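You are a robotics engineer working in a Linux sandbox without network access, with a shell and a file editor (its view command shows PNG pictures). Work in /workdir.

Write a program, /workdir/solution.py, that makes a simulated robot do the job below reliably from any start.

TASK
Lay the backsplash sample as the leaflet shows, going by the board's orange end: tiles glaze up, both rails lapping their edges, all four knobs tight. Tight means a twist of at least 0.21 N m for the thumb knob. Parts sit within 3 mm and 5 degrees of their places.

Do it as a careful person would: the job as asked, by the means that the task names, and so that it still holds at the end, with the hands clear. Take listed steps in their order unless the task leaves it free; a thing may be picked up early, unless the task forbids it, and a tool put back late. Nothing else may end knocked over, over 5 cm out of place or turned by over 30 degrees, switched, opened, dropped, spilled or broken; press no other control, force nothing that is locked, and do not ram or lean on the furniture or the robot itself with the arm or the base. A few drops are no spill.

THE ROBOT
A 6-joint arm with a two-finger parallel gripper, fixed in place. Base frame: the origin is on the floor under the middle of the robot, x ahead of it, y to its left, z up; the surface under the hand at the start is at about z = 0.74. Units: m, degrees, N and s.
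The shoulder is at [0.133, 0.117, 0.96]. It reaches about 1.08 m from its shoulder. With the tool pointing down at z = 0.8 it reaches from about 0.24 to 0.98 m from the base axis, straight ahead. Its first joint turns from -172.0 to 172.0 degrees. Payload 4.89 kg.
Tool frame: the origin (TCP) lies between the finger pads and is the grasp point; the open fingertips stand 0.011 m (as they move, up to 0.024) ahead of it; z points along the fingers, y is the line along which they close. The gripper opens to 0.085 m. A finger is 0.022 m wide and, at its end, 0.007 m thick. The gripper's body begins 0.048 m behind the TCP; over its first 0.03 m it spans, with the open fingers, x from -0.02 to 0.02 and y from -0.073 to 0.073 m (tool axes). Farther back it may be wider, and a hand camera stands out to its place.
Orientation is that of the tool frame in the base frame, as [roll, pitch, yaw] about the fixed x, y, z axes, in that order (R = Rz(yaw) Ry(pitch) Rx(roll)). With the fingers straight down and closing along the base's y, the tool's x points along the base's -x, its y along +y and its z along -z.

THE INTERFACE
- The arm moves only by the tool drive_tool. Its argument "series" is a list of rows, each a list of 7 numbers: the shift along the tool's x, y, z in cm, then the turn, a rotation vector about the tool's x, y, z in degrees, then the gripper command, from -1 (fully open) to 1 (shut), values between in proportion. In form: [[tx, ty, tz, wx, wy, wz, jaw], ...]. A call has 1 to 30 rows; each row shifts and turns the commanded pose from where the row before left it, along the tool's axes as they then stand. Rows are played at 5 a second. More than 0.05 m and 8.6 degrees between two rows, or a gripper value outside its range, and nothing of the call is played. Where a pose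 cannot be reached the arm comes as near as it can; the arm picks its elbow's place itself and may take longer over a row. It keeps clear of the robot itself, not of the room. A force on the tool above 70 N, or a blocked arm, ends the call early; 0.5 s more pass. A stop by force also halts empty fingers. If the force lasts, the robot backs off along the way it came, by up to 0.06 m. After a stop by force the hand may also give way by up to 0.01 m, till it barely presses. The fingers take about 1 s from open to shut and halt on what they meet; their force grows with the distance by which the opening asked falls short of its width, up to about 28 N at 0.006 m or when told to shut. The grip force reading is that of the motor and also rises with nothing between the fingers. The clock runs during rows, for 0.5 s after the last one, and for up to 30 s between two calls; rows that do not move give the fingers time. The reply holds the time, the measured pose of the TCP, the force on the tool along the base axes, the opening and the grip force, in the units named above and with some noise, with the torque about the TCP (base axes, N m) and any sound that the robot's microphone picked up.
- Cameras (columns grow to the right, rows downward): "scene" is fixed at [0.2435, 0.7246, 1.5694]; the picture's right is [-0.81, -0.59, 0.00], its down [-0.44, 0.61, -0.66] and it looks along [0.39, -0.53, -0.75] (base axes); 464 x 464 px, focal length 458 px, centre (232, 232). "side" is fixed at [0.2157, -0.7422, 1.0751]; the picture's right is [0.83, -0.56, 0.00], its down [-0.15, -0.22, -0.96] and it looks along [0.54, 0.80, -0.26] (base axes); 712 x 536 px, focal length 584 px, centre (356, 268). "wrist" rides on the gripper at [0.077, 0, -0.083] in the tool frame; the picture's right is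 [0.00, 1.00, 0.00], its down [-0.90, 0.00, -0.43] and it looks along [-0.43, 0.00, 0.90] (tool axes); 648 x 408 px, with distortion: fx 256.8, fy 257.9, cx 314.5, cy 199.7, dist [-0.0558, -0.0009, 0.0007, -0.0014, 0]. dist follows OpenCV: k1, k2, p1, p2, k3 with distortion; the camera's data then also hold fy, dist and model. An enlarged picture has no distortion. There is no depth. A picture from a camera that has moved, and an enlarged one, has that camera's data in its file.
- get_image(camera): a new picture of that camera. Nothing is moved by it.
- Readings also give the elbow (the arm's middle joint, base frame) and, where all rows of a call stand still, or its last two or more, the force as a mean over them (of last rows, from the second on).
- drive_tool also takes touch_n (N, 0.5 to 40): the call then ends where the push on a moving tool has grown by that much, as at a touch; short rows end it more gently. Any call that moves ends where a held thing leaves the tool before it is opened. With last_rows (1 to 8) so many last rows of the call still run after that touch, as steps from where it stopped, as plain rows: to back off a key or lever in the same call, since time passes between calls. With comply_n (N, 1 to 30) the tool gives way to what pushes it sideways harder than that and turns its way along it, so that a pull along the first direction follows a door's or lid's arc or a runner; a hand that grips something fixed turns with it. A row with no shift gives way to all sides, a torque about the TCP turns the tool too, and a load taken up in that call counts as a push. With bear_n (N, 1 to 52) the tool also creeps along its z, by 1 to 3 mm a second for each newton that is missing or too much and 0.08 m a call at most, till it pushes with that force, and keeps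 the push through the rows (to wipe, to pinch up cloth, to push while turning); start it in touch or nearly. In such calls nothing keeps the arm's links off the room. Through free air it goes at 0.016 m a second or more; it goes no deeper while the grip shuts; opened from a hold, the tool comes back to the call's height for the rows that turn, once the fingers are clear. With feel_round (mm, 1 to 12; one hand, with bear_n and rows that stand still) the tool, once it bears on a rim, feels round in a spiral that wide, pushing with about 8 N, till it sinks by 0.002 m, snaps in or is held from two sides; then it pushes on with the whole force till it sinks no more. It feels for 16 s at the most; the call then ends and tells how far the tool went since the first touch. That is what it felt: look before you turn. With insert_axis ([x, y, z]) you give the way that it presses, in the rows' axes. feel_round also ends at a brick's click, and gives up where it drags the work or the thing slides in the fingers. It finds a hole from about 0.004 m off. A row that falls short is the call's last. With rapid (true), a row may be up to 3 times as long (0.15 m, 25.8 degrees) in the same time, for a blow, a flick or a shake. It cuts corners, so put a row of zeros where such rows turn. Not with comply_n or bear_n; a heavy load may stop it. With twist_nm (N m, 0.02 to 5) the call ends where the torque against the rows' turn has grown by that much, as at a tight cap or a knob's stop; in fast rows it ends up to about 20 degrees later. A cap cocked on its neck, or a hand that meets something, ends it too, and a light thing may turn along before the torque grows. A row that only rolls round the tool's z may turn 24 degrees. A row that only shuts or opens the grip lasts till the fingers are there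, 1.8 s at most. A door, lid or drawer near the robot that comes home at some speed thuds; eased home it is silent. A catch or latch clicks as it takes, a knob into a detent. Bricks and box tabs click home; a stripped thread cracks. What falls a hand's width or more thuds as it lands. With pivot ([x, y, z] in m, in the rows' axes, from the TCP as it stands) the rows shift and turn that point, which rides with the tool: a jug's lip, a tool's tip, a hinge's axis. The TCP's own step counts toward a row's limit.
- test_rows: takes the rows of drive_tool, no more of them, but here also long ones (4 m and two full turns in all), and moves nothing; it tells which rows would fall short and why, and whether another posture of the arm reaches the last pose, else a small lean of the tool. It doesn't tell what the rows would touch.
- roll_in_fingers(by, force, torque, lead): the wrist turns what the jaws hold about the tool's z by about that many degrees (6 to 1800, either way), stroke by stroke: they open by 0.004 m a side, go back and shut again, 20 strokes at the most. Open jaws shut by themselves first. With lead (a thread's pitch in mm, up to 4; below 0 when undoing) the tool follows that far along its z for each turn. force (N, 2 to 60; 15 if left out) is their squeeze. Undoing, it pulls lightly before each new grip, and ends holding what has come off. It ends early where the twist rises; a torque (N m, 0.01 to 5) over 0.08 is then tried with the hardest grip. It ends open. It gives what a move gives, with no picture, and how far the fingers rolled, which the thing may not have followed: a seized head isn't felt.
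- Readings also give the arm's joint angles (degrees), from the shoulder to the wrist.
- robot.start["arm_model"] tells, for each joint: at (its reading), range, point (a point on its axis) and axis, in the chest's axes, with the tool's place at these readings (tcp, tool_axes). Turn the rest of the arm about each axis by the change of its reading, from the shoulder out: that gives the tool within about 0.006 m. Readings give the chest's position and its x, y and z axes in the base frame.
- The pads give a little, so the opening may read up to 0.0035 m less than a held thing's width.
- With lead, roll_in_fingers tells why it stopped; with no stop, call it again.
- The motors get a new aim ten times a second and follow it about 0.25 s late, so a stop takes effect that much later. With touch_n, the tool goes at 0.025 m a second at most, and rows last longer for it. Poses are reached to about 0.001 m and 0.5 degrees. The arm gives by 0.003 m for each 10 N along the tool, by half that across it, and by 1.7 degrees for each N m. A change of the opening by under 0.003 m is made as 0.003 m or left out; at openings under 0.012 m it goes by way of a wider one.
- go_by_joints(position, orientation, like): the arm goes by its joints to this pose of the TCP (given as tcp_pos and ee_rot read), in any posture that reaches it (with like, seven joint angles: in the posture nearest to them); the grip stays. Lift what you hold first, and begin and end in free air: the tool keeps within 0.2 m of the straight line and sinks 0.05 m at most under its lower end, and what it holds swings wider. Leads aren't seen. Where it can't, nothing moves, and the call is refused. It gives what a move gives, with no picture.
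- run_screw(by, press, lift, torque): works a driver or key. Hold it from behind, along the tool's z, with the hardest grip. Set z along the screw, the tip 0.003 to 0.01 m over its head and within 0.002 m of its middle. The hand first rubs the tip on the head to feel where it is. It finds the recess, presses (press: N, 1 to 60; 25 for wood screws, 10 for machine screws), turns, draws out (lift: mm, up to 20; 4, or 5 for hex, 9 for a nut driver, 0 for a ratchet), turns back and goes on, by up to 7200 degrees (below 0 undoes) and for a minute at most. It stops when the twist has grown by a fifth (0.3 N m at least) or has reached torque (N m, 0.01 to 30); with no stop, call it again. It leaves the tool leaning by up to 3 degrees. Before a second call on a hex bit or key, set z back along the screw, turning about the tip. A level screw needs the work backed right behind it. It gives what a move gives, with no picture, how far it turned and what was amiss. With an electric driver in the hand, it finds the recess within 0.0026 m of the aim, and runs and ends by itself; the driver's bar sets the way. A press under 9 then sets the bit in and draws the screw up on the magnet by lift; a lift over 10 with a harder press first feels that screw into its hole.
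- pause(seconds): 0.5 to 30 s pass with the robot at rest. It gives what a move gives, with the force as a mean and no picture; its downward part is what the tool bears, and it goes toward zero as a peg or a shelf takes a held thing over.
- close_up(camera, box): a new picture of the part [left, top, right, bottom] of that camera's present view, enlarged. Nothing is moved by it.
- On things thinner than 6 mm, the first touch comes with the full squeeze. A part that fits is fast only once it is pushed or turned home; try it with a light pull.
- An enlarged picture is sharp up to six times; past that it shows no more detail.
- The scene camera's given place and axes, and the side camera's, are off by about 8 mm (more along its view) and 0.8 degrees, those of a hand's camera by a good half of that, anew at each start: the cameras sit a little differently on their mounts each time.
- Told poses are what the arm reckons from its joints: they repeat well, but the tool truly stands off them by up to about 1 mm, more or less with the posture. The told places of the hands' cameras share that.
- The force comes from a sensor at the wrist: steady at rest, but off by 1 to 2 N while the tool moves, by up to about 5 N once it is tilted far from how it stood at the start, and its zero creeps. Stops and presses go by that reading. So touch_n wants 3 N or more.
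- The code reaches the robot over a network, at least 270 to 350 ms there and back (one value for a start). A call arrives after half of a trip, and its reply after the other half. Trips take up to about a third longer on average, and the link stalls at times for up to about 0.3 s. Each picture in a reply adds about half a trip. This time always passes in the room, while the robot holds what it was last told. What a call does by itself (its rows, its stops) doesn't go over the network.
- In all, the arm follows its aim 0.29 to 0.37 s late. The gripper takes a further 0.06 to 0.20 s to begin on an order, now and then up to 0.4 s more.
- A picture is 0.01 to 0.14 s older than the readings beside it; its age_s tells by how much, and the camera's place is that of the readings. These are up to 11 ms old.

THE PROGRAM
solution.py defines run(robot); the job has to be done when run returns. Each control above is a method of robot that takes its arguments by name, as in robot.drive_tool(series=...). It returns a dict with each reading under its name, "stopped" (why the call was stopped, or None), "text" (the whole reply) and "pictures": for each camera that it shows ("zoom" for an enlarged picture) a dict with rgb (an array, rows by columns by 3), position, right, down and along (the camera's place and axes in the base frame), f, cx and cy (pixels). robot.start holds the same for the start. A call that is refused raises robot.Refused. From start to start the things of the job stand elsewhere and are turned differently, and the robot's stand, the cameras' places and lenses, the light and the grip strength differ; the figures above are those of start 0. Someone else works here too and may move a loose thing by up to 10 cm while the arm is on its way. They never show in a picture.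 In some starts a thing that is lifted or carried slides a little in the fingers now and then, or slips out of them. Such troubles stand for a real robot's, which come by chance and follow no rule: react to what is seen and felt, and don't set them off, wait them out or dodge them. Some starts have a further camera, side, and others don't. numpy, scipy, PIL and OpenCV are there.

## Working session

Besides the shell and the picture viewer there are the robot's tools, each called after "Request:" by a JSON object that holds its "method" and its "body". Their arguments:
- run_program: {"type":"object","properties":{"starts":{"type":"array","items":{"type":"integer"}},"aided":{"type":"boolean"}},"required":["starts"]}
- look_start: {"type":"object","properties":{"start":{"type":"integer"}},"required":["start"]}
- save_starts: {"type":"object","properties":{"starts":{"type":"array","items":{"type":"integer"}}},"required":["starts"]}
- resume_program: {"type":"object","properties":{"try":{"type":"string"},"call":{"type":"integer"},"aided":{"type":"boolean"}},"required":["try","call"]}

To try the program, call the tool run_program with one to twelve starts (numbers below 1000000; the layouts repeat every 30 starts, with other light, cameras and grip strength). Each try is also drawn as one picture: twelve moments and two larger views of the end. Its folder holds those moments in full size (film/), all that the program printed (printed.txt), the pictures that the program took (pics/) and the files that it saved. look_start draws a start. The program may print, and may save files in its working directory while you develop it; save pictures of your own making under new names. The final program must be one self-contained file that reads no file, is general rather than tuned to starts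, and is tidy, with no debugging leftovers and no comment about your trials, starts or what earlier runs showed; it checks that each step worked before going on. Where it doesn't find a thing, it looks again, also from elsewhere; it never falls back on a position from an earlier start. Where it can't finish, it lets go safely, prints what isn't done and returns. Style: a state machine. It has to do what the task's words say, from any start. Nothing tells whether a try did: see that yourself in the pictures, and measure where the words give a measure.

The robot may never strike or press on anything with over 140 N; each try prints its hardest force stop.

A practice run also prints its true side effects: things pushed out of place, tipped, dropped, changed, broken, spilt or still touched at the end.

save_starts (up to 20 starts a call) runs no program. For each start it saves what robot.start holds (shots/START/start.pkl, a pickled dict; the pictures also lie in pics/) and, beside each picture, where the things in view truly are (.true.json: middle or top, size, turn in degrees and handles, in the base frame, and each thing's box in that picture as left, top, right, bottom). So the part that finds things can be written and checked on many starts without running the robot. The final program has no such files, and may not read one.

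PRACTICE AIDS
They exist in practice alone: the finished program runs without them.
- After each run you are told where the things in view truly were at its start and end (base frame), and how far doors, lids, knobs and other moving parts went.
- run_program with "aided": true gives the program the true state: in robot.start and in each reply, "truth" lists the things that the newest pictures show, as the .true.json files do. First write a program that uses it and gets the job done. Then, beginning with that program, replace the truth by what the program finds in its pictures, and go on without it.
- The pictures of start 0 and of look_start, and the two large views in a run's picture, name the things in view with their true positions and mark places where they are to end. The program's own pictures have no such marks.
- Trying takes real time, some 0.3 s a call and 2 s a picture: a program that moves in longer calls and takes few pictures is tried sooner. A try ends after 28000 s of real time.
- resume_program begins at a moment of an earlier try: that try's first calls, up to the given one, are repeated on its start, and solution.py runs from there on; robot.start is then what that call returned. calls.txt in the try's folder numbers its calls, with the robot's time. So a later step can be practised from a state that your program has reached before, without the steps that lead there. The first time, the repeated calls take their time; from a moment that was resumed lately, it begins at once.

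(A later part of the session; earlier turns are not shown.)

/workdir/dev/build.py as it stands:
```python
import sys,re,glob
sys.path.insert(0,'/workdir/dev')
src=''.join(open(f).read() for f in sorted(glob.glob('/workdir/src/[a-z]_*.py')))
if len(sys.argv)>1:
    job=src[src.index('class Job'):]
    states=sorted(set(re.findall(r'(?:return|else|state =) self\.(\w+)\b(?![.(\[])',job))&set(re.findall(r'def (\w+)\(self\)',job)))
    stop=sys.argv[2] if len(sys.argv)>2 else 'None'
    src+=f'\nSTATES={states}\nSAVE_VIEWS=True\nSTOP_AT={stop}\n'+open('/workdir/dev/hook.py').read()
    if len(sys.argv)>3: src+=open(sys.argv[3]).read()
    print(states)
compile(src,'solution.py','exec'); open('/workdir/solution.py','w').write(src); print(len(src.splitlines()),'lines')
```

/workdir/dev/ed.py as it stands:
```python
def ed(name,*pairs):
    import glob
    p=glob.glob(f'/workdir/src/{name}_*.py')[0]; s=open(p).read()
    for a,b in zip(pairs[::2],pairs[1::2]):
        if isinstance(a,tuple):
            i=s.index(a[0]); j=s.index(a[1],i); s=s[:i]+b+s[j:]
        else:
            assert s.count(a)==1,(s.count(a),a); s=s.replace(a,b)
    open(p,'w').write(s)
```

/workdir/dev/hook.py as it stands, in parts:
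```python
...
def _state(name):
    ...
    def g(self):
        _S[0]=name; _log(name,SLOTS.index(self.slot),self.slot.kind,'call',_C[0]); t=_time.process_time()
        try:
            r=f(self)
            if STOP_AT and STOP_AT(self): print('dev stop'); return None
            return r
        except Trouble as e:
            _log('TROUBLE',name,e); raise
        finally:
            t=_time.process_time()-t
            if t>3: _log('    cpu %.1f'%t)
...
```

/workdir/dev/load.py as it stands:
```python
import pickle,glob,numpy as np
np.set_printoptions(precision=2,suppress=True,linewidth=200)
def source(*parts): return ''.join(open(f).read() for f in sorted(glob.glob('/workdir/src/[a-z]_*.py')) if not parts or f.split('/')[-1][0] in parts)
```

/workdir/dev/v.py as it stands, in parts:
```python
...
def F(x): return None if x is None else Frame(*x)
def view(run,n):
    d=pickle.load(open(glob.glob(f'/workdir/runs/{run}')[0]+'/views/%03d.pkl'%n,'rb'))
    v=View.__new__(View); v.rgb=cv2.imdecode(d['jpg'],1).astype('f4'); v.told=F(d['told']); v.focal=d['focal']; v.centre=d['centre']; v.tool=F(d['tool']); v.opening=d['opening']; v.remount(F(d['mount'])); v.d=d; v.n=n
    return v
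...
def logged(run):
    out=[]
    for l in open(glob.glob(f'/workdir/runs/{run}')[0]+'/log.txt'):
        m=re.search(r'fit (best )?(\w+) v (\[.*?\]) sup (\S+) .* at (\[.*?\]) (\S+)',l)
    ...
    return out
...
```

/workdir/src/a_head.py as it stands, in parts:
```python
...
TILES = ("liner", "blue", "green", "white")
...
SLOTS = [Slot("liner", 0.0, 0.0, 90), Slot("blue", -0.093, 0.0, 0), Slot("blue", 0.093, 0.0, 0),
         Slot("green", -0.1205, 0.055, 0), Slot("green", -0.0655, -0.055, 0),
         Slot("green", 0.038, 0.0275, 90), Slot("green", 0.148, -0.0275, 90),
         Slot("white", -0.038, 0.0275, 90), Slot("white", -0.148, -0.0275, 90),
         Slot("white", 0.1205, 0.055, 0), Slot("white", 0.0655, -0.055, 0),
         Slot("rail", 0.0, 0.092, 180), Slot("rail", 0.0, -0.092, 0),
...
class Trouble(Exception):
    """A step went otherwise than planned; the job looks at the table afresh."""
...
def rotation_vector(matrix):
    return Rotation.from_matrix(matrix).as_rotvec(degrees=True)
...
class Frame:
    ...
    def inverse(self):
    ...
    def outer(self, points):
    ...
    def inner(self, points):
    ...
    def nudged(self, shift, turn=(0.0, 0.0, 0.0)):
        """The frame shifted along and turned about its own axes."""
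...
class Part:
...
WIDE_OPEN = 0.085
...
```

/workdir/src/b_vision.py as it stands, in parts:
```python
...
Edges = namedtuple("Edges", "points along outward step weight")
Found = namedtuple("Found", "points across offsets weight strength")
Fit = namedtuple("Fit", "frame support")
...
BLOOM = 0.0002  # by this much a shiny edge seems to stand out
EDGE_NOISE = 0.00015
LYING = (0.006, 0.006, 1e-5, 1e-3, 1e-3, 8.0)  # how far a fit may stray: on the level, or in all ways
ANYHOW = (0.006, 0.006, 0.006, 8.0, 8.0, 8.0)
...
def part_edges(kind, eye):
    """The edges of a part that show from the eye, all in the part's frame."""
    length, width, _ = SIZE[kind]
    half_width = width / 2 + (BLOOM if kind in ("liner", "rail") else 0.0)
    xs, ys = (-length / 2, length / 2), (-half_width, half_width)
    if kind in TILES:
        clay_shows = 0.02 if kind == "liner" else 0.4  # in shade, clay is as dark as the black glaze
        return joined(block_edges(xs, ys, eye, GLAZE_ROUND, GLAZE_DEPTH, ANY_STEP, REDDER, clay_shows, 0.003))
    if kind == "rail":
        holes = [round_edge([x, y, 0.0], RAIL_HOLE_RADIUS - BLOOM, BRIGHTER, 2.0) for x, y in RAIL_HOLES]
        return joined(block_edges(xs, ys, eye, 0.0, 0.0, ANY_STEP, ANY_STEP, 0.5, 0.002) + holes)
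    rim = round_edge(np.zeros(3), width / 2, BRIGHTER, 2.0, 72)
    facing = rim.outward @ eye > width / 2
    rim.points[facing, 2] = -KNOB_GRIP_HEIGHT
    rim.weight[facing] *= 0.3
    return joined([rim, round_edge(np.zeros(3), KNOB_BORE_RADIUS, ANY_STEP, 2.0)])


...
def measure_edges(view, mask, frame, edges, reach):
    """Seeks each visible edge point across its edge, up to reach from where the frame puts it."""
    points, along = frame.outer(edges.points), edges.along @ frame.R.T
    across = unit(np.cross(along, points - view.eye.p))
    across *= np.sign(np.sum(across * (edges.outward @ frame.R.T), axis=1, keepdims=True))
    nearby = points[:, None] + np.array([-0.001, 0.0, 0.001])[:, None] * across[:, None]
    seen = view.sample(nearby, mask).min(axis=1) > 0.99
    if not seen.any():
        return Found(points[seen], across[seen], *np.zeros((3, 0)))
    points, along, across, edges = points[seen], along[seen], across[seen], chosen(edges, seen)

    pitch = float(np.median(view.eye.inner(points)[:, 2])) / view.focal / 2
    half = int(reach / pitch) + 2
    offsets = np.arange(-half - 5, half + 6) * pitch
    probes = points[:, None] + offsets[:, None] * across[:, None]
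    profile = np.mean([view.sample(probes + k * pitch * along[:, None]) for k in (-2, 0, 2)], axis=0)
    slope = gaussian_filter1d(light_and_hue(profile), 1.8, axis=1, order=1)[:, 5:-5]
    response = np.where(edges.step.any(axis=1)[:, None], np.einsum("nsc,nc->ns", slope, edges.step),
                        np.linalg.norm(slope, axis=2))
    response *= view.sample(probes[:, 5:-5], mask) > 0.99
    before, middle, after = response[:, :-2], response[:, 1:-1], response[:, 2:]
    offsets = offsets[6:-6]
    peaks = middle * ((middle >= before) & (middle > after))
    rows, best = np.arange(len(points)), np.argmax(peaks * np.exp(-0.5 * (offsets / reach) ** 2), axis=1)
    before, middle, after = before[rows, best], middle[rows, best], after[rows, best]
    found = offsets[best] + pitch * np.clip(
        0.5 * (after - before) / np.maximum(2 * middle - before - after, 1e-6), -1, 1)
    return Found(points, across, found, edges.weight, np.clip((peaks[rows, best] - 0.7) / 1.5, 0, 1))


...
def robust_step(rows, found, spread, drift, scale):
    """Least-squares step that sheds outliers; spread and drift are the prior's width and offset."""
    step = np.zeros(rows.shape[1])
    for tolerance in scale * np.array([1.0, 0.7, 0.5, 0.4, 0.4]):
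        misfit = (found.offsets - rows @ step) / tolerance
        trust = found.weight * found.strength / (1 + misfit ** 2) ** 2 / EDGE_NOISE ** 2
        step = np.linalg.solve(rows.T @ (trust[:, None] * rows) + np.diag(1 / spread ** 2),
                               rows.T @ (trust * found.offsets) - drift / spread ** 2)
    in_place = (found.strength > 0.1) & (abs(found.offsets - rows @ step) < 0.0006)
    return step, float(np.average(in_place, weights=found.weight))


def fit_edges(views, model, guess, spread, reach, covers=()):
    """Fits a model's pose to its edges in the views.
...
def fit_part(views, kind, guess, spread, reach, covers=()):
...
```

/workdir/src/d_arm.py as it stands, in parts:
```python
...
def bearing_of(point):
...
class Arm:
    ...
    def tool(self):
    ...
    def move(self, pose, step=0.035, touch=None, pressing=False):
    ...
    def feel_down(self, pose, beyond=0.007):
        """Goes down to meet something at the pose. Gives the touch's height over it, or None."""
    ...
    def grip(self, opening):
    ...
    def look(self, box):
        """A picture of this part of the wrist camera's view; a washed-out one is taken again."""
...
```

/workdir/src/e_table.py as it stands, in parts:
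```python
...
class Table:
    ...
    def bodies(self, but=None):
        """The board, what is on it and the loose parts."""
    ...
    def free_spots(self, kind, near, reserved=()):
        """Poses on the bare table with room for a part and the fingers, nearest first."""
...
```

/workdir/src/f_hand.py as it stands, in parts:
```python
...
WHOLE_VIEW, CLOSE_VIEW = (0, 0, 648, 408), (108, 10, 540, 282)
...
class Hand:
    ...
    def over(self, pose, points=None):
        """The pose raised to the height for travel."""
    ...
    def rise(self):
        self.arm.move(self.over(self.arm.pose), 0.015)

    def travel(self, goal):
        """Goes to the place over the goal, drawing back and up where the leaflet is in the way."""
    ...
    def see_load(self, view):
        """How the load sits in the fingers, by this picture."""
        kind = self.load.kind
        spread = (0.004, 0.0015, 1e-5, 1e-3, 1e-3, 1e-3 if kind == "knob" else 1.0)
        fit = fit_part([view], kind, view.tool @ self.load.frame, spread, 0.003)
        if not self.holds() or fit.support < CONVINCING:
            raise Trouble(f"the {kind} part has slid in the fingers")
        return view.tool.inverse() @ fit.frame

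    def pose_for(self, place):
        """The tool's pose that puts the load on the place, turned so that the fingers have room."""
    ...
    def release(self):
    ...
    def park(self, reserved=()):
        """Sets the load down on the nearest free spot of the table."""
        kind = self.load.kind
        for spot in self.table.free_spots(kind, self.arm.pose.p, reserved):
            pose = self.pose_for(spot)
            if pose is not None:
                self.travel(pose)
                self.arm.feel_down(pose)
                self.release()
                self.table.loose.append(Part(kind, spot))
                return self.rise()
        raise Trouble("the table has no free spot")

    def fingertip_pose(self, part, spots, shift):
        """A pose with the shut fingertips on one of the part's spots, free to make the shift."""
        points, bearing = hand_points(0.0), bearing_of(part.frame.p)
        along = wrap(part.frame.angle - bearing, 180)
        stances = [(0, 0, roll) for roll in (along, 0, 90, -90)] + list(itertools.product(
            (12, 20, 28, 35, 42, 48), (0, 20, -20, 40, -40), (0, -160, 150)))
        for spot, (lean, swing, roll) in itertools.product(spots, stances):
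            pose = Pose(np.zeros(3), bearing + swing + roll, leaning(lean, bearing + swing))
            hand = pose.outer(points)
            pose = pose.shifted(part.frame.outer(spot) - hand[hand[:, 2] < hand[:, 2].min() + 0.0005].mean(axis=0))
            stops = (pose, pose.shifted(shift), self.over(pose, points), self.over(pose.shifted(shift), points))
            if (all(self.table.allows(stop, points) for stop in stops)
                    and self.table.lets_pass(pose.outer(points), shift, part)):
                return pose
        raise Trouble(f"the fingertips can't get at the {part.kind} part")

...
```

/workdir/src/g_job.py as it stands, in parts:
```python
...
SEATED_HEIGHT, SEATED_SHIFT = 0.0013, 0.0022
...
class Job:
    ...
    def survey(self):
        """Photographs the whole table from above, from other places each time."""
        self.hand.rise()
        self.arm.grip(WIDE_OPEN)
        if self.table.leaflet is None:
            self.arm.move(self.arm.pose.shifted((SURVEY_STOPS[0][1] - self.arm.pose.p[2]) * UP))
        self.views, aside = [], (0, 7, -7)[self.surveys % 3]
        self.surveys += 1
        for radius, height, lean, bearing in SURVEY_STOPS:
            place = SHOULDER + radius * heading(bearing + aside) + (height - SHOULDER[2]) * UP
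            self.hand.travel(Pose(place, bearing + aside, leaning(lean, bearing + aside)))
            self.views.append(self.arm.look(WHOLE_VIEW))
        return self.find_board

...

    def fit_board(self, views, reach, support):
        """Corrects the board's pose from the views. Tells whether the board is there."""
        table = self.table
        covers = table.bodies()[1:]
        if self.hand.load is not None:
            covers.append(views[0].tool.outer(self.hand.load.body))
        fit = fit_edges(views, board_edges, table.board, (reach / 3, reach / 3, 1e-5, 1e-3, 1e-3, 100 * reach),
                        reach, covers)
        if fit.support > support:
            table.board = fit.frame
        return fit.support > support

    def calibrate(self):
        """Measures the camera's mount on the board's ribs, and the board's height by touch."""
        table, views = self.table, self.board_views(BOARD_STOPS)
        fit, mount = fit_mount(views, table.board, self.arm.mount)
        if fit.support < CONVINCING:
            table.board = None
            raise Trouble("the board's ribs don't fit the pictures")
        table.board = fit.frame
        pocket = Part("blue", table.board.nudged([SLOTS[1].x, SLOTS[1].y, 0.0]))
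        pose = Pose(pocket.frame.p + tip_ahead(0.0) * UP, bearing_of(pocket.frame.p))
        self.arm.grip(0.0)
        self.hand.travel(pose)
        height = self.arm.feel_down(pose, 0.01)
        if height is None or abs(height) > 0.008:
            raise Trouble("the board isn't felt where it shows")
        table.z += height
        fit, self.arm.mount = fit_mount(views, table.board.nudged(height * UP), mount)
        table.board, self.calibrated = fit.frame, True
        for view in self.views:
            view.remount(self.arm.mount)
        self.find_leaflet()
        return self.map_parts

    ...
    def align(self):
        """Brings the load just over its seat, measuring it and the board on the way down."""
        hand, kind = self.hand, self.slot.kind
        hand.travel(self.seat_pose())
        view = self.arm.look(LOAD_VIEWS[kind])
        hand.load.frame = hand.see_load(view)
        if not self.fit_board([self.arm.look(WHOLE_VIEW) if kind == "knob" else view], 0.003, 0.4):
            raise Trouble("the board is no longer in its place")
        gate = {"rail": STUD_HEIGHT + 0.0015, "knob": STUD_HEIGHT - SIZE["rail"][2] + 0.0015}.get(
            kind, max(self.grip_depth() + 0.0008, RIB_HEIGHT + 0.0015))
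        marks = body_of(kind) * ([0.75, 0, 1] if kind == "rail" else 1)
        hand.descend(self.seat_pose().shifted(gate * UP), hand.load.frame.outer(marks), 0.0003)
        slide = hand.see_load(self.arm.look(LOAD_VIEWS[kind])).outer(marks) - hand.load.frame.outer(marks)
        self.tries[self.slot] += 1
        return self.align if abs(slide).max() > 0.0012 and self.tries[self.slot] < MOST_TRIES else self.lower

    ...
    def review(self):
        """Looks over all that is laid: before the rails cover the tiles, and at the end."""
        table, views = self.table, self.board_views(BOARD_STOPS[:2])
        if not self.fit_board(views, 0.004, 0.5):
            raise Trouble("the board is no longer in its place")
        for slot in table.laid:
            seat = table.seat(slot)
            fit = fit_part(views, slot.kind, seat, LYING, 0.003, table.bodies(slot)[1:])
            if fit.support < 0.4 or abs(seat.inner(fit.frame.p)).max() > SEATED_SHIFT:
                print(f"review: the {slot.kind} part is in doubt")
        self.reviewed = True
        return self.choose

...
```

```bash
cd /workdir && for s in 60 63 65 82; do echo == $s; grep -B3 TROUBLE runs/012_start$s/log.txt | grep -v "^--" | cut -c1-160 | head -12; done; sed -n '/review/,$p' runs/012_start60/log.txt | cut -c1-170 | head -42
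```

```text
== 60
  195.9 drag 2 blue call 92
  195.9     tip pose [1.027, 0.378, 0.78] yaw -138 lean [16.0, -39.0] shift [-118.3, -141.0, 0.0]
  213.7     feel None xy [-0.4, -0.3] F [2.8, -0.4, 3.3] T [-0.06, 0.61, 0.07]
  213.7 TROUBLE drag the blue part isn't felt in its place
 1028.0 align 12 rail call 497
 1035.0     fit rail v [98] sup 1.00 d [0.05, 0.12, 0.0] [0.0, 0.0, -0.06] at [0.6898, 0.0708, 0.8101] -83.7
 1035.0     fit board v [98] sup 0.00 d [0.0, 0.0, 0.0] [0.0, 0.0, 0.0] at [0.7814, 0.0805, 0.7605] -83.5
 1035.0 TROUBLE align the board is no longer in its place
 1118.2 align 12 rail call 536
 1123.1     fit rail v [112] sup 1.00 d [-0.69, 0.16, -0.0] [0.0, -0.0, 0.09] at [0.6895, 0.0707, 0.8118] -83.4
 1123.1     fit board v [112] sup 0.00 d [0.0, 0.0, 0.0] [0.0, 0.0, 0.0] at [0.7811, 0.0807, 0.7605] -83.6
 1123.1 TROUBLE align the board is no longer in its place
== 63
  790.2     picked rail Grasp(turn=0, lead=0.04, depth=0.006) w 0.0344 [-40.0, 0.0, 16.1]
  790.2 align 11 rail call 375
  795.0     fit rail v [76] sup 0.25 d [0.37, 1.19, 0.0] [0.0, -0.0, -0.26] at [0.6087, 0.0969, 0.8135] -89.6
  795.0 TROUBLE align the rail part has slid in the fingers
  960.4 align 12 rail call 455
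  966.3     fit rail v [97] sup 1.00 d [0.85, -0.26, 0.0] [-0.0, 0.0, -0.22] at [0.7899, 0.095, 0.813] 88.8
  966.3     fit board v [97] sup 0.00 d [0.0, 0.0, 0.0] [0.0, 0.0, 0.0] at [0.6977, 0.0961, 0.76] 89.2
  966.3 TROUBLE align the board is no longer in its place
 1051.2 align 12 rail call 496
 1056.1     fit rail v [111] sup 1.00 d [0.23, -0.18, 0.0] [-0.0, 0.0, -0.05] at [0.7894, 0.0948, 0.8116] 88.9
 1056.1     fit board v [111] sup 0.00 d [0.0, 0.0, 0.0] [0.0, 0.0, 0.0] at [0.6973, 0.096, 0.76] 89.2
 1056.1 TROUBLE align the board is no longer in its place
== 65
 1116.9 align 12 rail call 530
 1121.6     fit rail v [109] sup 1.00 d [0.68, 0.31, 0.0] [-0.0, -0.0, -0.06] at [0.7607, 0.0446, 0.8124] -91.9
 1121.6     fit board v [109] sup 0.00 d [0.0, 0.0, 0.0] [0.0, 0.0, 0.0] at [0.8528, 0.0432, 0.7601] -91.3
 1121.6 TROUBLE align the board is no longer in its place
 1215.7 align 12 rail call 575
 1220.7     fit rail v [123] sup 1.00 d [0.0, -0.48, 0.0] [-0.0, 0.0, 0.12] at [0.7609, 0.0459, 0.8121] -90.7
 1220.7     fit board v [123] sup 0.00 d [0.0, 0.0, 0.0] [0.0, 0.0, 0.0] at [0.8531, 0.0435, 0.7601] -91.2
 1220.7 TROUBLE align the board is no longer in its place
 1301.5 align 12 rail call 614
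 1306.5     fit rail v [137] sup 1.00 d [0.06, -0.17, -0.0] [-0.0, 0.0, 0.12] at [0.7603, 0.0446, 0.812] -91.4
 1306.5     fit board v [137] sup 0.00 d [0.0, 0.0, 0.0] [0.0, 0.0, 0.0] at [0.853, 0.0432, 0.7601] -91.2
 1306.5 TROUBLE align the board is no longer in its place
== 82
  738.0 pick 7 white call 339
  742.1     fit white v [74] sup 0.88 d [0.25, -0.07, 0.0] [0.0, 0.0, -0.01] at [0.7315, -0.3729, 0.7527] 164.6
  745.4     settle [0.16, 0.3, -0.36] max 0.45
  750.1 TROUBLE pick the white part isn't in the fingers as it should be
  924.3     picked white Grasp(turn=0, lead=-0.012, depth=0.006) w 0.05 [12.0, 0.0, 14.7]
  924.3 align 9 white call 429
  929.1     fit white v [97] sup 0.68 d [-0.17, 0.09, 0.0] [-0.0, -0.0, 0.03] at [0.913, 0.0149, 0.8066] 96.1
  929.1 TROUBLE align the white part has slid in the fingers
 1278.0 align 12 rail call 591
 1282.8     fit rail v [133] sup 1.00 d [-0.19, 0.26, 0.0] [-0.0, 0.0, -0.01] at [0.7527, 0.1185, 0.8115] -83.0
 1282.8     fit board v [133] sup 0.00 d [0.0, 0.0, 0.0] [0.0, 0.0, 0.0] at [0.8455, 0.1288, 0.7597] -83.4
 1282.8 TROUBLE align the board is no longer in its place
  911.7 review 10 white call 440
  921.8     fit board v [86, 87] sup 1.00 d [-0.05, 0.06, 0.0] [0.0, 0.0, 0.16] at [0.7813, 0.0805, 0.7605] -83.6
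  921.8     fit liner v [86, 87] sup 0.58 d [-0.99, -0.06, 0.0] [0.0, -0.0, -0.31] at [0.7803, 0.0804, 0.7735] 6.1
  921.8     fit blue v [86, 87] sup 1.00 d [-0.58, -0.33, 0.0] [0.0, -0.0, 0.13] at [0.7705, 0.1735, 0.7735] -83.4
  921.8     fit blue v [86, 87] sup 0.60 d [0.48, -0.25, 0.0] [0.0, -0.0, -0.02] at [0.7915, -0.0124, 0.7735] -83.6
  921.8     fit green v [86, 87] sup 0.95 d [0.03, -0.18, 0.0] [-0.0, -0.0, 0.48] at [0.8222, 0.2064, 0.7735] -83.1
  921.8     fit green v [86, 87] sup 0.60 d [-0.28, -1.1, 0.0] [0.0, -0.0, -0.09] at [0.7181, 0.1396, 0.7735] -83.7
  921.8     fit green v [86, 87] sup 1.00 d [-0.48, -0.4, -0.0] [-0.0, 0.0, -0.11] at [0.8124, 0.0454, 0.7735] 6.3
  921.8     fit green v [86, 87] sup 0.99 d [-1.12, 0.8, 0.0] [-0.0, 0.0, 0.47] at [0.7693, -0.0689, 0.7735] 6.9
  921.8     fit white v [86, 87] sup 0.79 d [0.05, 0.35, 0.0] [0.0, -0.0, 0.27] at [0.8043, 0.1217, 0.7735] 6.7
  921.8     fit white v [86, 87] sup 0.83 d [-0.84, 1.32, 0.0] [0.0, 0.0, 0.04] at [0.7364, 0.2257, 0.7735] 6.5
  921.8     fit white v [86, 87] sup 1.00 d [0.48, 0.71, 0.0] [0.0, -0.0, 0.4] at [0.8502, -0.0335, 0.7735] -83.2
  921.8     fit white v [86, 87] sup 1.00 d [-0.7, -0.8, 0.0] [0.0, 0.0, 0.09] at [0.7331, 0.0099, 0.7735] -83.5
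  921.8 choose 10 white call 445
  921.8     plan rail [0.893, -0.166, 0.758] 0.021 (0, 0.04, 0.006) None []
  921.8 inspect 11 rail call 445
  928.4     fit best rail v [88, 89] sup 1.00 d [0.24, 1.11, 0.0] [0.0, -0.0, 0.51] at [0.8937, -0.165, 0.7575] 0.9
  928.4 choose 11 rail call 449
  928.4     plan rail [0.894, -0.165, 0.758] 0.021 (0, 0.04, 0.006) None []
  928.4 pick 11 rail call 449
  933.9     fit rail v [90] sup 0.99 d [0.16, 0.02, 0.0] [0.0, -0.0, 0.04] at [0.8938, -0.165, 0.7575] 1.0
  938.3     settle [-0.46, 0.06, -0.03] max 0.52
  942.3     picked rail Grasp(turn=0, lead=0.04, depth=0.006) w 0.0344 [-40.0, 0.0, 17.3]
  942.3 align 11 rail call 456
  949.2     fit rail v [91] sup 0.96 d [-1.07, -0.36, 0.0] [-0.0, 0.0, -0.02] at [0.8726, 0.0896, 0.8128] 96.6
  949.2     fit board v [91] sup 1.00 d [-0.0, 0.1, -0.0] [0.0, 0.0, 0.03] at [0.7814, 0.0805, 0.7605] -83.5
  963.7     settle [0.03, 0.04, -0.14] max 0.32
  963.7     fit rail v [92] sup 0.97 d [-0.03, -0.13, 0.0] [-0.0, 0.0, -0.04] at [0.8729, 0.091, 0.8069] 96.5
  963.7 lower 11 rail call 468
  969.6     feel 0.52 xy [0.4, -0.2] F [-0.2, -0.2, -0.2] T [-0.04, -0.03, 0.01]
  972.4 check 11 rail call 472
  981.8     fit rail v [93, 94] sup 1.00 d [-0.17, 0.01, -0.0] [0.0, -0.0, 0.11] at [0.8728, 0.0907, 0.7775] 96.6
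  995.0     feel -0.5 xy [-0.2, -0.3] F [-0.7, -0.3, 1.9] T [0.04, 0.0, 0.01]
 1004.4     feel -0.3 xy [0.0, 0.2] F [0.0, 0.1, -0.3] T [-0.04, 0.0, 0.01]
 1004.4 choose 11 rail call 486
 1004.4     plan rail [0.751, -0.44, 0.758] 0.022 (0, 0.04, 0.006) None []
 1004.4 inspect 12 rail call 486
 1015.8     fit best rail v [95, 96] sup 0.99 d [0.16, -0.42, 0.0] [0.0, -0.0, -0.05] at [0.7508, -0.4403, 0.7575] -0.3
 1015.8 choose 12 rail call 491
 1015.8     plan rail [0.751, -0.44, 0.758] 0.022 (0, 0.04, 0.006) None []
 1015.8 pick 12 rail call 491
 1021.0     fit rail v [97] sup 1.00 d [0.17, 0.57, 0.0] [0.0, -0.0, 0.12] at [0.751, -0.4397, 0.7575] -0.2
```

```bash
cd /workdir && python dev/v.py 3 1 0 0 012_start60:91,98,86 012_start63:76 012_start82:74,97; grep -A3 "TROUBLE pick" runs/012_start82/log.txt; grep -n "width" runs/012_start82/calls.txt | head -2; sed -n 342,350p runs/012_start82/calls.txt | cut -c1-200;  grep -A12 "TROUBLE drag" runs/012_start60/log.txt | grep -o "('blue[^)]*)"
```

```text
  750.1 TROUBLE pick the white part isn't in the fingers as it should be
  750.1 recover 7 white call 345
  750.1 survey 7 white call 345
  784.6 find_board 7 white call 363
342 742.5 s close_up
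343 745.4 s drive_tool
344 747.9 s drive_tool
345 750.1 s drive_tool
346 752.3 s drive_tool
347 754.7 s drive_tool
348 758.3 s drive_tool
349 758.7 s close_up
350 762.2 s drive_tool
('blue', [0.964, 0.4, 0.754], 25)
```

View /tmp/m.png

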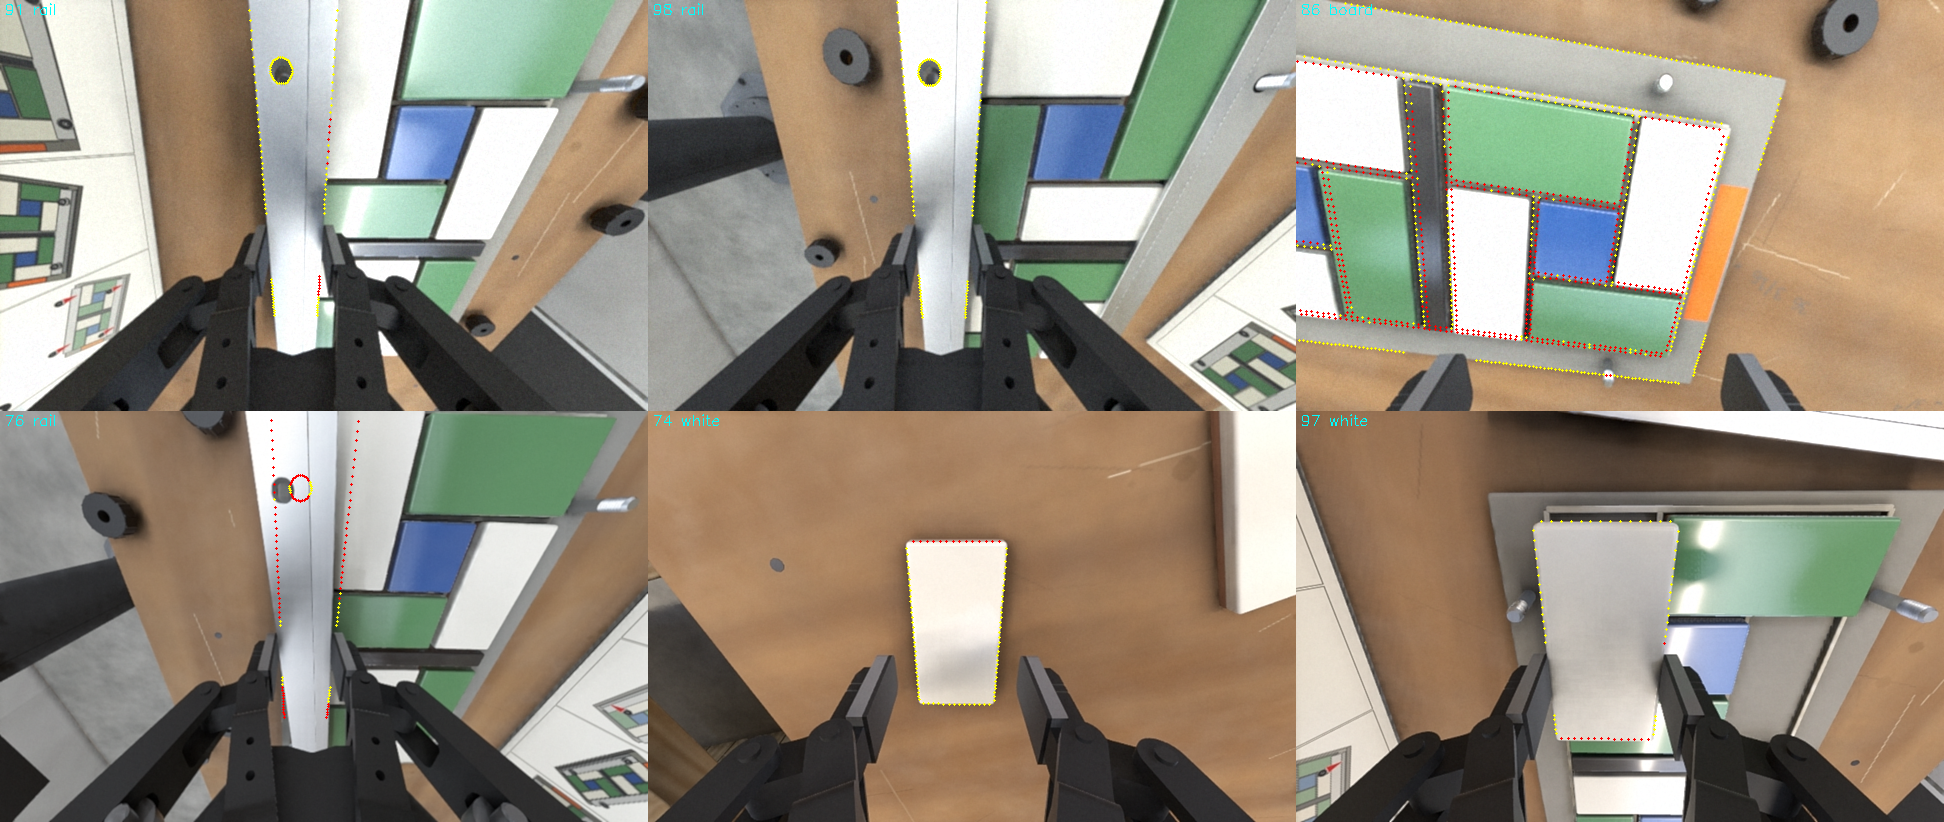

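```bash
cd /workdir && cat > dev/t11.py <<'E'
import sys; sys.path.insert(0,'dev')
from v import *
import collections
for run in sorted(glob.glob('runs/'+sys.argv[1])):
    run=run[5:]; out=[]
    for k,ns,s,f,best in logged(run):
        if k=='board' or len(ns)>1: continue
        v=view(run,ns[0])
        if v.d['load'] is None: continue
        g0=v.tool@F(v.d['load'][1])
        g=max([fit_part([v],k,fit_part([v],k,g0.nudged([0,0,0],[0,0,a]),ANYHOW,r).frame,(.004,.004,.003,2,5,5),.002) for a in (0,4,-4) for r in(.003,.008)],key=lambda g:g.support); d=g0.inverse()@g.frame
        if s<.9 or abs(d.p).max()>.002 or abs(rotation_vector(d.R)).max()>2: print(run,ns,k,s,'w',v.opening,'free %.2f'%g.support,d.p*1000,rotation_vector(d.R))
E
python dev/t11.py '012*'; grep -A12 "TROUBLE pick" runs/012_start82/log.txt | grep -o "('white[^)]*)"; sed -n '/rail Grasp/,+12p' runs/012_start63/log.txt | cut -c1-150 | head -14; grep -B6 -m1 "rail Grasp" runs/012_start63/log.txt
```

```text
012_start60 [15] liner 0.81 w 0.016 free 0.89 [-0.05 -0.29 -8.19] [ 0.81  1.64 -0.02]
012_start60 [45] green 1.0 w 0.05 free 1.00 [-0.47  0.53  0.34] [-2.62 -0.3   0.14]
012_start60 [50] green 0.77 w 0.05 free 0.85 [-0.17 -0.07  0.67] [-3.98 -0.64 -1.14]
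012_start60 [51] green 0.8 w 0.05 free 0.98 [-0.6   0.4   0.53] [ 0.16 -0.26  0.61]
012_start60 [56] green 0.83 w 0.05 free 0.99 [-0.44  0.18  1.28] [-0.34  0.62  0.07]
012_start60 [67] white 0.85 w 0.05 free 1.00 [-0.91 -0.25  1.28] [0.02 0.35 0.08]
012_start60 [71] white 0.85 w 0.05 free 1.00 [0.72 0.19 1.17] [-0.39 -0.22 -0.2 ]
012_start60 [72] white 0.84 w 0.05 free 1.00 [ 1.34 -0.45  1.31] [-0.52 -0.12  0.07]
012_start60 [76] white 0.87 w 0.05 free 0.97 [-0.14 -0.01  0.41] [-0.25 -0.13 -0.34]
012_start60 [77] white 0.82 w 0.05 free 0.97 [-0.9   0.21  0.99] [-0.03 -0.1   0.1 ]
012_start60 [83] white 0.85 w 0.05 free 1.00 [-2.24  0.32  0.71] [-0.04 -0.24 -0.07]
012_start60 [84] white 0.85 w 0.05 free 1.00 [-1.1  -0.17  0.86] [ 0.27 -0.25  0.06]
012_start63 [15] liner 0.8 w 0.016 free 1.00 [-0.08  0.83 -5.06] [-0.7  -1.15 -0.3 ]
012_start63 [16] liner 0.98 w 0.016 free 0.97 [-0.76 -0.7   2.26] [0.11 0.91 0.03]
012_start63 [32] green 0.89 w 0.05 free 1.00 [0.2  0.33 1.01] [ 0.16  0.02 -0.07]
012_start63 [34] green 0.71 w 0.05 free 1.00 [-0.98 -0.07 -1.48] [ 0.57 -3.03  0.11]
012_start63 [38] green 0.85 w 0.05 free 1.00 [-0.07  0.36 -0.42] [-0.08 -1.06  0.18]
012_start63 [39] green 0.85 w 0.05 free 0.93 [-2.25  0.84  3.68] [-0.5   1.8  -0.59]
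012_start63 [53] white 0.85 w 0.05 free 1.00 [-1.38  0.04  0.65] [-0.19 -0.15 -0.43]
012_start63 [54] white 0.85 w 0.05 free 1.00 [-0.85  0.09  1.15] [-0.21 -0.24  0.06]
012_start63 [58] white 0.85 w 0.05 free 1.00 [-1.17  0.42  1.1 ] [ 0.    0.2  -0.17]
012_start63 [59] white 0.82 w 0.05 free 1.00 [-1.39 -0.34  1.05] [ 0.15 -0.02 -0.11]
012_start63 [64] white 0.81 w 0.05 free 1.00 [-1.47 -0.1   1.09] [0.05 0.34 0.02]
012_start63 [69] white 0.86 w 0.05 free 1.00 [ 0.8  -0.1   1.04] [ 0.33 -0.25 -0.01]
012_start63 [76] rail 0.25 w 0.0359 free 1.00 [ 0.74  1.87 -3.86] [1.28 3.83 3.35]
012_start63 [90] rail 1.0 w 0.0344 free 1.00 [-0.37 -0.45  0.47] [2.66 0.13 0.11]
012_start63 [91] rail 1.0 w 0.0344 free 1.00 [-0.16  0.08  1.16] [2.75 0.17 0.01]
012_start65 [25] liner 0.85 w 0.016 free 1.00 [ 0.57 -0.52 -4.81] [-0.47 -0.63 -0.26]
012_start65 [26] liner 1.0 w 0.016 free 0.97 [-0.32  0.29 -0.24] [0.04 3.2  0.32]
012_start65 [52] green 0.79 w 0.05 free 0.99 [1.18 0.58 0.99] [ 0.01  0.08 -0.04]
012_start65 [58] green 0.84 w 0.05 free 0.96 [ 0.17 -0.59  1.2 ] [-0.38 -1.23  0.17]
012_start65 [63] green 0.86 w 0.05 free 1.00 [-0.18 -0.68  0.67] [ 2.04 -0.27 -0.31]
012_start65 [89] white 0.85 w 0.05 free 1.00 [-0.9   0.08  1.16] [-0.13  0.1  -0.07]
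012_start65 [109] rail 1.0 w 0.0344 free 0.97 [ 0.38  0.39 -1.5 ] [-2.5  -1.66 -0.11]
012_start65 [123] rail 1.0 w 0.0344 free 0.96 [ 0.31 -0.37 -1.37] [-2.23  1.93  0.24]
012_start65 [151] rail 1.0 w 0.0344 free 0.95 [ 0.36  0.22 -0.89] [-3.07  1.68 -0.01]
012_start82 [35] liner 0.97 w 0.0159 free 0.97 [-0.9  -0.3  -2.64] [ 0.24 -2.71 -0.22]
012_start82 [54] green 0.99 w 0.05 free 0.95 [-1.03  0.27  0.88] [-2.48 -0.45 -0.07]
012_start82 [59] green 0.97 w 0.05 free 0.95 [0.56 0.73 0.23] [-2.25 -0.61  0.1 ]
012_start82 [60] green 0.74 w 0.05 free 0.99 [-1.01  0.14  1.04] [ 0.35 -0.03  0.16]
012_start82 [65] green 0.93 w 0.05 free 0.93 [1.21 0.46 5.23] [-1.34 -1.19  2.01]
012_start82 [87] white 0.85 w 0.05 free 1.00 [ 1.33 -0.04  1.3 ] [-0.29 -0.06 -0.02]
012_start82 [88] white 0.85 w 0.05 free 1.00 [ 1.73 -0.42  1.09] [-0.23 -0.14  0.17]
012_start82 [92] white 0.85 w 0.05 free 1.00 [-1.15  0.24  0.99] [-0.04  0.2  -0.1 ]
012_start82 [93] white 0.85 w 0.05 free 1.00 [-1.31 -0.15  1.23] [0.02 0.15 0.02]
012_start82 [97] white 0.68 w 0.05 free 0.97 [-0.28  0.12  0.92] [ 0.11 -0.2   0.06]
012_start82 [110] white 0.75 w 0.05 free 0.98 [-0.31  0.24  1.11] [0.09 0.19 0.01]
012_start82 [111] white 0.74 w 0.05 free 1.00 [-0.07  0.1   1.26] [ 0.05  0.29 -0.1 ]
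012_start82 [116] white 0.85 w 0.05 free 1.00 [ 1.85 -0.15  0.9 ] [ 0.01  0.47 -0.17]
012_start82 [117] white 0.85 w 0.05 free 1.00 [1.48 0.25 1.1 ] [-0.11  0.4   0.05]
('white', [0.736, -0.3, 0.753], 162)
('white', [0.704, -0.204, 0.753], 10)
('white', [0.66, 0.16, 0.753], 90)
('white', [0.816, 0.612, 0.753], 157)
  790.2     picked rail Grasp(turn=0, lead=0.04, depth=0.006) w 0.0344 [-40.0, 0.0, 16.1]
  790.2 align 11 rail call 375
  795.0     fit rail v [76] sup 0.25 d [0.37, 1.19, 0.0] [0.0, -0.0, -0.26] at [0.6087, 0.0969, 0.8135] -89.6
  795.0 TROUBLE align the rail part has slid in the fingers
  795.0 recover 11 rail call 377
  805.8     feel 1.91 xy [0.2, 0.1] F [-0.2, -1.7, 0.5] T [0.21, -0.17, 0.01]
  809.4 survey 11 rail call 382
  845.2 find_board 11 rail call 400
  845.2 measure_board 11 rail call 400
  856.0     fit board v [85, 86] sup 0.85 d [-3.0, -1.94, 0.0] [-0.0, -0.0, 0.21] at [0.6975, 0.0962, 0.76] 89.2
  856.0     fit board v [85, 86] sup 1.00 d [-0.1, 0.01, 0.0] [-0.0, -0.0, 0.01] at [0.6975, 0.0961, 0.76] 89.2
  856.0 map_parts 11 rail call 404
  856.0     loose [('rail', [0.58, 0.364, 0.757], -179), ('rail', [0.632, 0.432, 0.757], 0), ('knob', [0.544, 0.282, 0.757], 0), ('knob', [0.514, -0.0
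  881.9     picked rail Grasp(turn=180, lead=0.04, depth=0.006) w 0.0344 [-40.0, 0.0, 17.5]
  777.6     fit best rail v [73, 74] sup 1.00 d [-1.78, -1.51, 0.0] [0.0, -0.0, -0.15] at [0.7062, -0.1495, 0.757] -1.5
  777.6 choose 11 rail call 369
  777.6     plan rail [0.706, -0.149, 0.757] 0.021 (0, 0.04, 0.006) None []
  777.6 pick 11 rail call 369
  783.1     fit rail v [75] sup 1.00 d [-0.14, 0.02, 0.0] [0.0, -0.0, 0.04] at [0.7061, -0.1495, 0.757] -1.4
  786.1     settle [0.15, 0.15, 0.77] max 0.25
  790.2     picked rail Grasp(turn=0, lead=0.04, depth=0.006) w 0.0344 [-40.0, 0.0, 16.1]
```

```bash
cd /workdir && cat > dev/t12.py <<'E'
import sys; sys.path.insert(0,'dev')
from v import *
import collections
S=collections.defaultdict(list)
for run in sorted(glob.glob('runs/'+sys.argv[1])):
    run=run[5:]; last=None; b0=None; B=[]
    for k,ns,s,f,best in logged(run):
        if len(ns)>1: continue
        v=view(run,ns[0])
        if k=='board' and s>.3:
            if b0 is None: b0=F(v.d['board'])
            sl=SLOTS[v.d['slot']]; B.append((b0.inner(f.outer([sl.x,sl.y,0]))-[sl.x,sl.y,0])[:2]*1000)
        if k=='board': continue
        if v.d['load'] is None: last=None; continue
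        if last: continue
        last=1
        g0=v.tool@F(v.d['load'][1]); row=[]
        for sp in ((.004,.0015,1e-5,1e-3,1e-3,1),(.004,.0015,.001,1e-3,1e-3,1)):
            g=fit_part([v],k,g0,sp,.003); d=(g.frame.p-g0.p)@v.tool.R*1000; row+=[g.support,*d]
        S[k].append(row)
    print(run,np.round(np.array(B),1).T.tolist())
for k in S: a=np.array(S[k]); print(k,len(a),'\n  med',np.median(a,0),'\n  min',a.min(0),'\n  max',a.max(0))
E
python dev/t12.py '012*'; for s in 60 63 65 82; do grep -c " check " runs/012_start$s/log.txt;  grep -A3 " check " runs/012_start$s/log.txt | grep -o "feel [-0-9.]*" | cut -c6- | tr '\n' ' '; echo; done; grep -o "('rail[^)]*)" runs/012_start63/log.txt | head -4; grep "fit.* rail" runs/012_start63/log.txt | head -5
```

```text
012_start60 [[0.3, -0.1, 0.1, 0.2, -0.4, 0.1, -0.0, -0.2, -0.4, 0.5, 0.0, 0.3], [0.3, 0.2, -0.1, 0.2, 0.6, 0.4, -0.0, 0.4, 1.0, 0.4, 0.1, 0.6]]
012_start63 [[0.3, -0.0, -0.1, -0.4, -0.1, -0.6, -0.0, -0.2, -0.2, -0.4, 0.2, -0.4, 0.1], [-0.3, -0.3, 0.3, -0.1, -0.1, 1.3, 1.1, 0.7, 1.5, 1.7, 1.1, 0.6, 1.2]]
012_start65 [[0.0, -0.3, -0.1, -0.2, -0.6, -0.0, -0.4, -0.4, -0.4, 0.2, -0.7, 0.6], [0.1, 0.0, 0.2, 0.2, 1.6, 1.1, 0.4, 1.4, 1.8, 1.0, 0.9, 0.8]]
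012_start82 [[0.0, 0.0, -0.1, 0.0, -0.3, -0.2, -0.1, -0.2, -0.4, 0.5, -0.1, 0.4], [0.2, -0.0, 0.1, -0.0, 0.7, 0.5, 0.2, 0.9, 1.3, 0.5, 1.0, 0.8]]
liner 4 
  med [ 0.83 -0.12  0.19  0.    0.89 -0.12 -0.02  0.17] 
  min [ 0.8  -0.75 -1.01 -0.    0.81 -0.75 -0.95 -0.59] 
  max [0.97 0.18 0.45 0.   0.94 0.19 0.43 0.25]
blue 8 
  med [1.   0.38 0.06 0.   1.   0.44 0.06 0.1 ] 
  min [ 1.   -0.09 -0.46 -0.    1.   -0.51 -0.49 -0.29] 
  max [1.   0.99 0.48 0.   1.   0.74 0.47 0.84]
green 16 
  med [ 1.    0.17 -0.05 -0.    1.    0.34  0.01 -0.33] 
  min [ 0.77 -0.64 -0.72 -0.    0.86 -0.53 -0.72 -0.94] 
  max [1.   1.05 0.57 0.   1.   1.2  0.53 0.4 ]
white 17 
  med [ 0.85  0.11  0.08 -0.    1.    0.64  0.08 -0.7 ] 
  min [ 0.68 -0.61 -0.44 -0.    0.96  0.01 -0.45 -1.16] 
  max [ 1.    0.94  0.42 -0.    1.    2.23  0.43 -0.39]
rail 17 
  med [ 1.   -0.   -0.16 -0.    1.   -0.04 -0.12 -0.19] 
  min [ 0.25 -1.23 -0.48 -0.    0.26 -1.25 -0.46 -0.63] 
  max [1.   1.07 1.19 0.   1.   0.98 1.19 0.12]
12
-0.0 -0.1 0.0 0.1 -0.1 -0.1 -0.2 0.0 -0.2 -0.0 -0.1 -0.5 -0.3 
12
-0.1 -0.1 -0.2 -0.2 -0.1 -0.1 -0.3 -0.3 -0.2 -0.1 -0.2 -0.4 -0.3 
12
-0.0 -0.1 -0.2 -0.0 -0.0 -0.1 -0.2 -0.0 -0.0 -0.0 -0.1 -0.6 -0.4 
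12
-0.4 -0.2 -0.2 -0.0 -0.1 -0.2 -0.1 -0.1 -0.2 -0.1 -0.3 -0.7 -0.5 
('rail', [0.708, -0.148, 0.757], -1)
('rail', [0.644, 0.352, 0.757], -178)
('rail', [0.58, 0.364, 0.757], -179)
('rail', [0.632, 0.432, 0.757], 0)
  236.1     fit rail v [24] sup 1.00 d [0.33, -1.14, -0.0] [0.0, -0.0, -0.48] at [0.6436, 0.3531, 0.757] -178.3
  588.9     fit rail v [56] sup 0.12 d [3.86, 0.48, -0.0] [-0.0, -0.0, -0.2] at [0.6398, 0.3525, 0.757] -178.5
  777.6     fit best rail v [73, 74] sup 1.00 d [-1.78, -1.51, 0.0] [0.0, -0.0, -0.15] at [0.7062, -0.1495, 0.757] -1.5
  783.1     fit rail v [75] sup 1.00 d [-0.14, 0.02, 0.0] [0.0, -0.0, 0.04] at [0.7061, -0.1495, 0.757] -1.4
  795.0     fit rail v [76] sup 0.25 d [0.37, 1.19, 0.0] [0.0, -0.0, -0.26] at [0.6087, 0.0969, 0.8135] -89.6
```

```bash
cd /workdir && python - <<'E'
import sys; sys.path.insert(0,'/workdir/dev')
from ed import ed
ed('b','Found = namedtuple("Found", "points across offsets weight strength")','Found = namedtuple("Found", "points across offsets weight strength slack")',
'*np.zeros((3, 0)))','*np.zeros((4, 0)))',
'''    pitch = float(np.median(view.eye.inner(points)[:, 2])) / view.focal / 2
''','''    distance = view.eye.inner(points)[:, 2]
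    pitch = float(np.median(distance)) / view.focal / 2
''',
'''    return Found(points, across, found, edges.weight, np.clip((peaks[rows, best] - 0.7) / 1.5, 0, 1))''',
'''    return Found(points, across, found, edges.weight, np.clip((peaks[rows, best] - 0.7) / 1.5, 0, 1),
                 np.clip(distance / 0.13, 1.0, 1.7))''',
'''        misfit = (found.offsets - rows @ step) / tolerance
        trust = found.weight * found.strength / (1 + misfit ** 2) ** 2 / EDGE_NOISE ** 2
''','''        misfit = (found.offsets - rows @ step) / (tolerance * found.slack)
        trust = found.weight * found.strength / (1 + misfit ** 2) ** 2 / (EDGE_NOISE * found.slack) ** 2
''',
'abs(found.offsets - rows @ step) < 0.0006)','abs(found.offsets - rows @ step) < 0.0006 * found.slack)',
('    half_width = width / 2 + (BLOOM','    if kind in TILES'),'''    bloom = BLOOM if kind in ("liner", "white", "rail") else 0.0
    xs, ys = [(-size / 2 - bloom, size / 2 + bloom) for size in (length, width)]
''')
ed('f','''        self.arm.grip(WIDE_OPEN)
        bearing, points = bearing_of(point)''','''        self.rise_and_grip(WIDE_OPEN)
        bearing, points = bearing_of(point)''',
'''        self.arm.move(self.over(self.arm.pose), 0.015)
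''','''        above = self.over(self.arm.pose)
        if above.p[2] > self.arm.pose.p[2] + 0.001:
            self.arm.move(above, 0.015)

    def rise_and_grip(self, opening):
        if opening != self.arm.opening:
            self.rise()
            self.arm.grip(opening)
''',
'''        self.rise()
        self.arm.grip(0.0)
''','''        self.rise_and_grip(0.0)
''',
('''        kind = self.load.kind
        for spot in''','    def fingertip_pose'),'''        kind, taken = self.load.kind, []
        for spot in self.table.free_spots(kind, self.arm.pose.p, reserved):
            pose = self.pose_for(spot)
            if pose is None or any(np.linalg.norm(spot.p - other.p) < 0.1 for other in taken):
                continue
            self.travel(pose)
            if (self.arm.feel_down(pose) or 0.0) > 0.008 and len(taken) < 2:
                taken.append(spot)
                continue
            self.release()
            self.table.loose.append(Part(kind, spot))
            return self.rise()
        raise Trouble("the table has no free spot")

''')
ed('g','''        self.hand.rise()
        self.arm.grip(WIDE_OPEN)
        if self.table.leaflet''','''        self.hand.rise_and_grip(WIDE_OPEN)
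        if self.table.leaflet''',
'''        self.hand.rise()
        self.arm.grip(0.044)
''','''        self.hand.rise_and_grip(0.044)
''',
'''        self.hand.rise()
        self.arm.grip(WIDE_OPEN)
        bearing''','''        self.hand.rise_and_grip(WIDE_OPEN)
        bearing''',
'''        if not self.fit_board([self.arm.look(WHOLE_VIEW) if kind == "knob" else view], 0.003, 0.4):
            raise Trouble("the board is no longer in its place")
''','''        around = [self.arm.look(WHOLE_VIEW) if kind == "knob" else view]
        if not self.fit_board(around, 0.003, 0.5) and not any(self.shows_laid(around, slot) for slot in self.table.laid):
            raise Trouble("the board is no longer in its place")
''',
('    def fit_board(','    def calibrate'),'''    def covers(self, view, but=None):
        """What may hide the board or a part on it."""
        load = [] if self.hand.load is None else [view.tool.outer(self.hand.load.body)]
        return self.table.bodies(but)[1:] + load

    def fit_board(self, views, reach, support):
        """Corrects the board's pose from the views. Tells whether the board is there."""
        spread = (reach / 6, reach / 6, 1e-5, 1e-3, 1e-3, 80 * reach)
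        fit = fit_edges(views, board_edges, self.table.board, spread, reach, self.covers(views[0]))
        if fit.support > support:
            self.table.board = fit.frame
        return fit.support > support

    def shows_laid(self, views, slot):
        seat = self.table.seat(slot)
        fit = fit_part(views, slot.kind, seat, LYING, 0.003, self.covers(views[0], slot))
        return fit.support > 0.45 and abs(seat.inner(fit.frame.p)).max() < SEATED_SHIFT

''',
('''            seat = table.seat(slot)
            fit = fit_part(views, slot.kind, seat, LYING, 0.003, table.bodies(slot)''','''                print(f"review'''),'''            if not self.shows_laid(views, slot):
''')
E
sed -i "s/_log('TROUBLE',name,e)/_log('TROUBLE',name,e,'w',self.arm.width)/" dev/hook.py
python dev/build.py dev "lambda J: sum(J.troubles.values())>=6"
```

```text
['align', 'calibrate', 'check', 'check_knob', 'choose', 'drag', 'find_board', 'finish', 'give_up', 'inspect', 'lower', 'map_parts', 'measure_board', 'park', 'pick', 'pull_board', 'recover', 'review', 'survey', 'thread', 'turn_knob']
1625 lines
```

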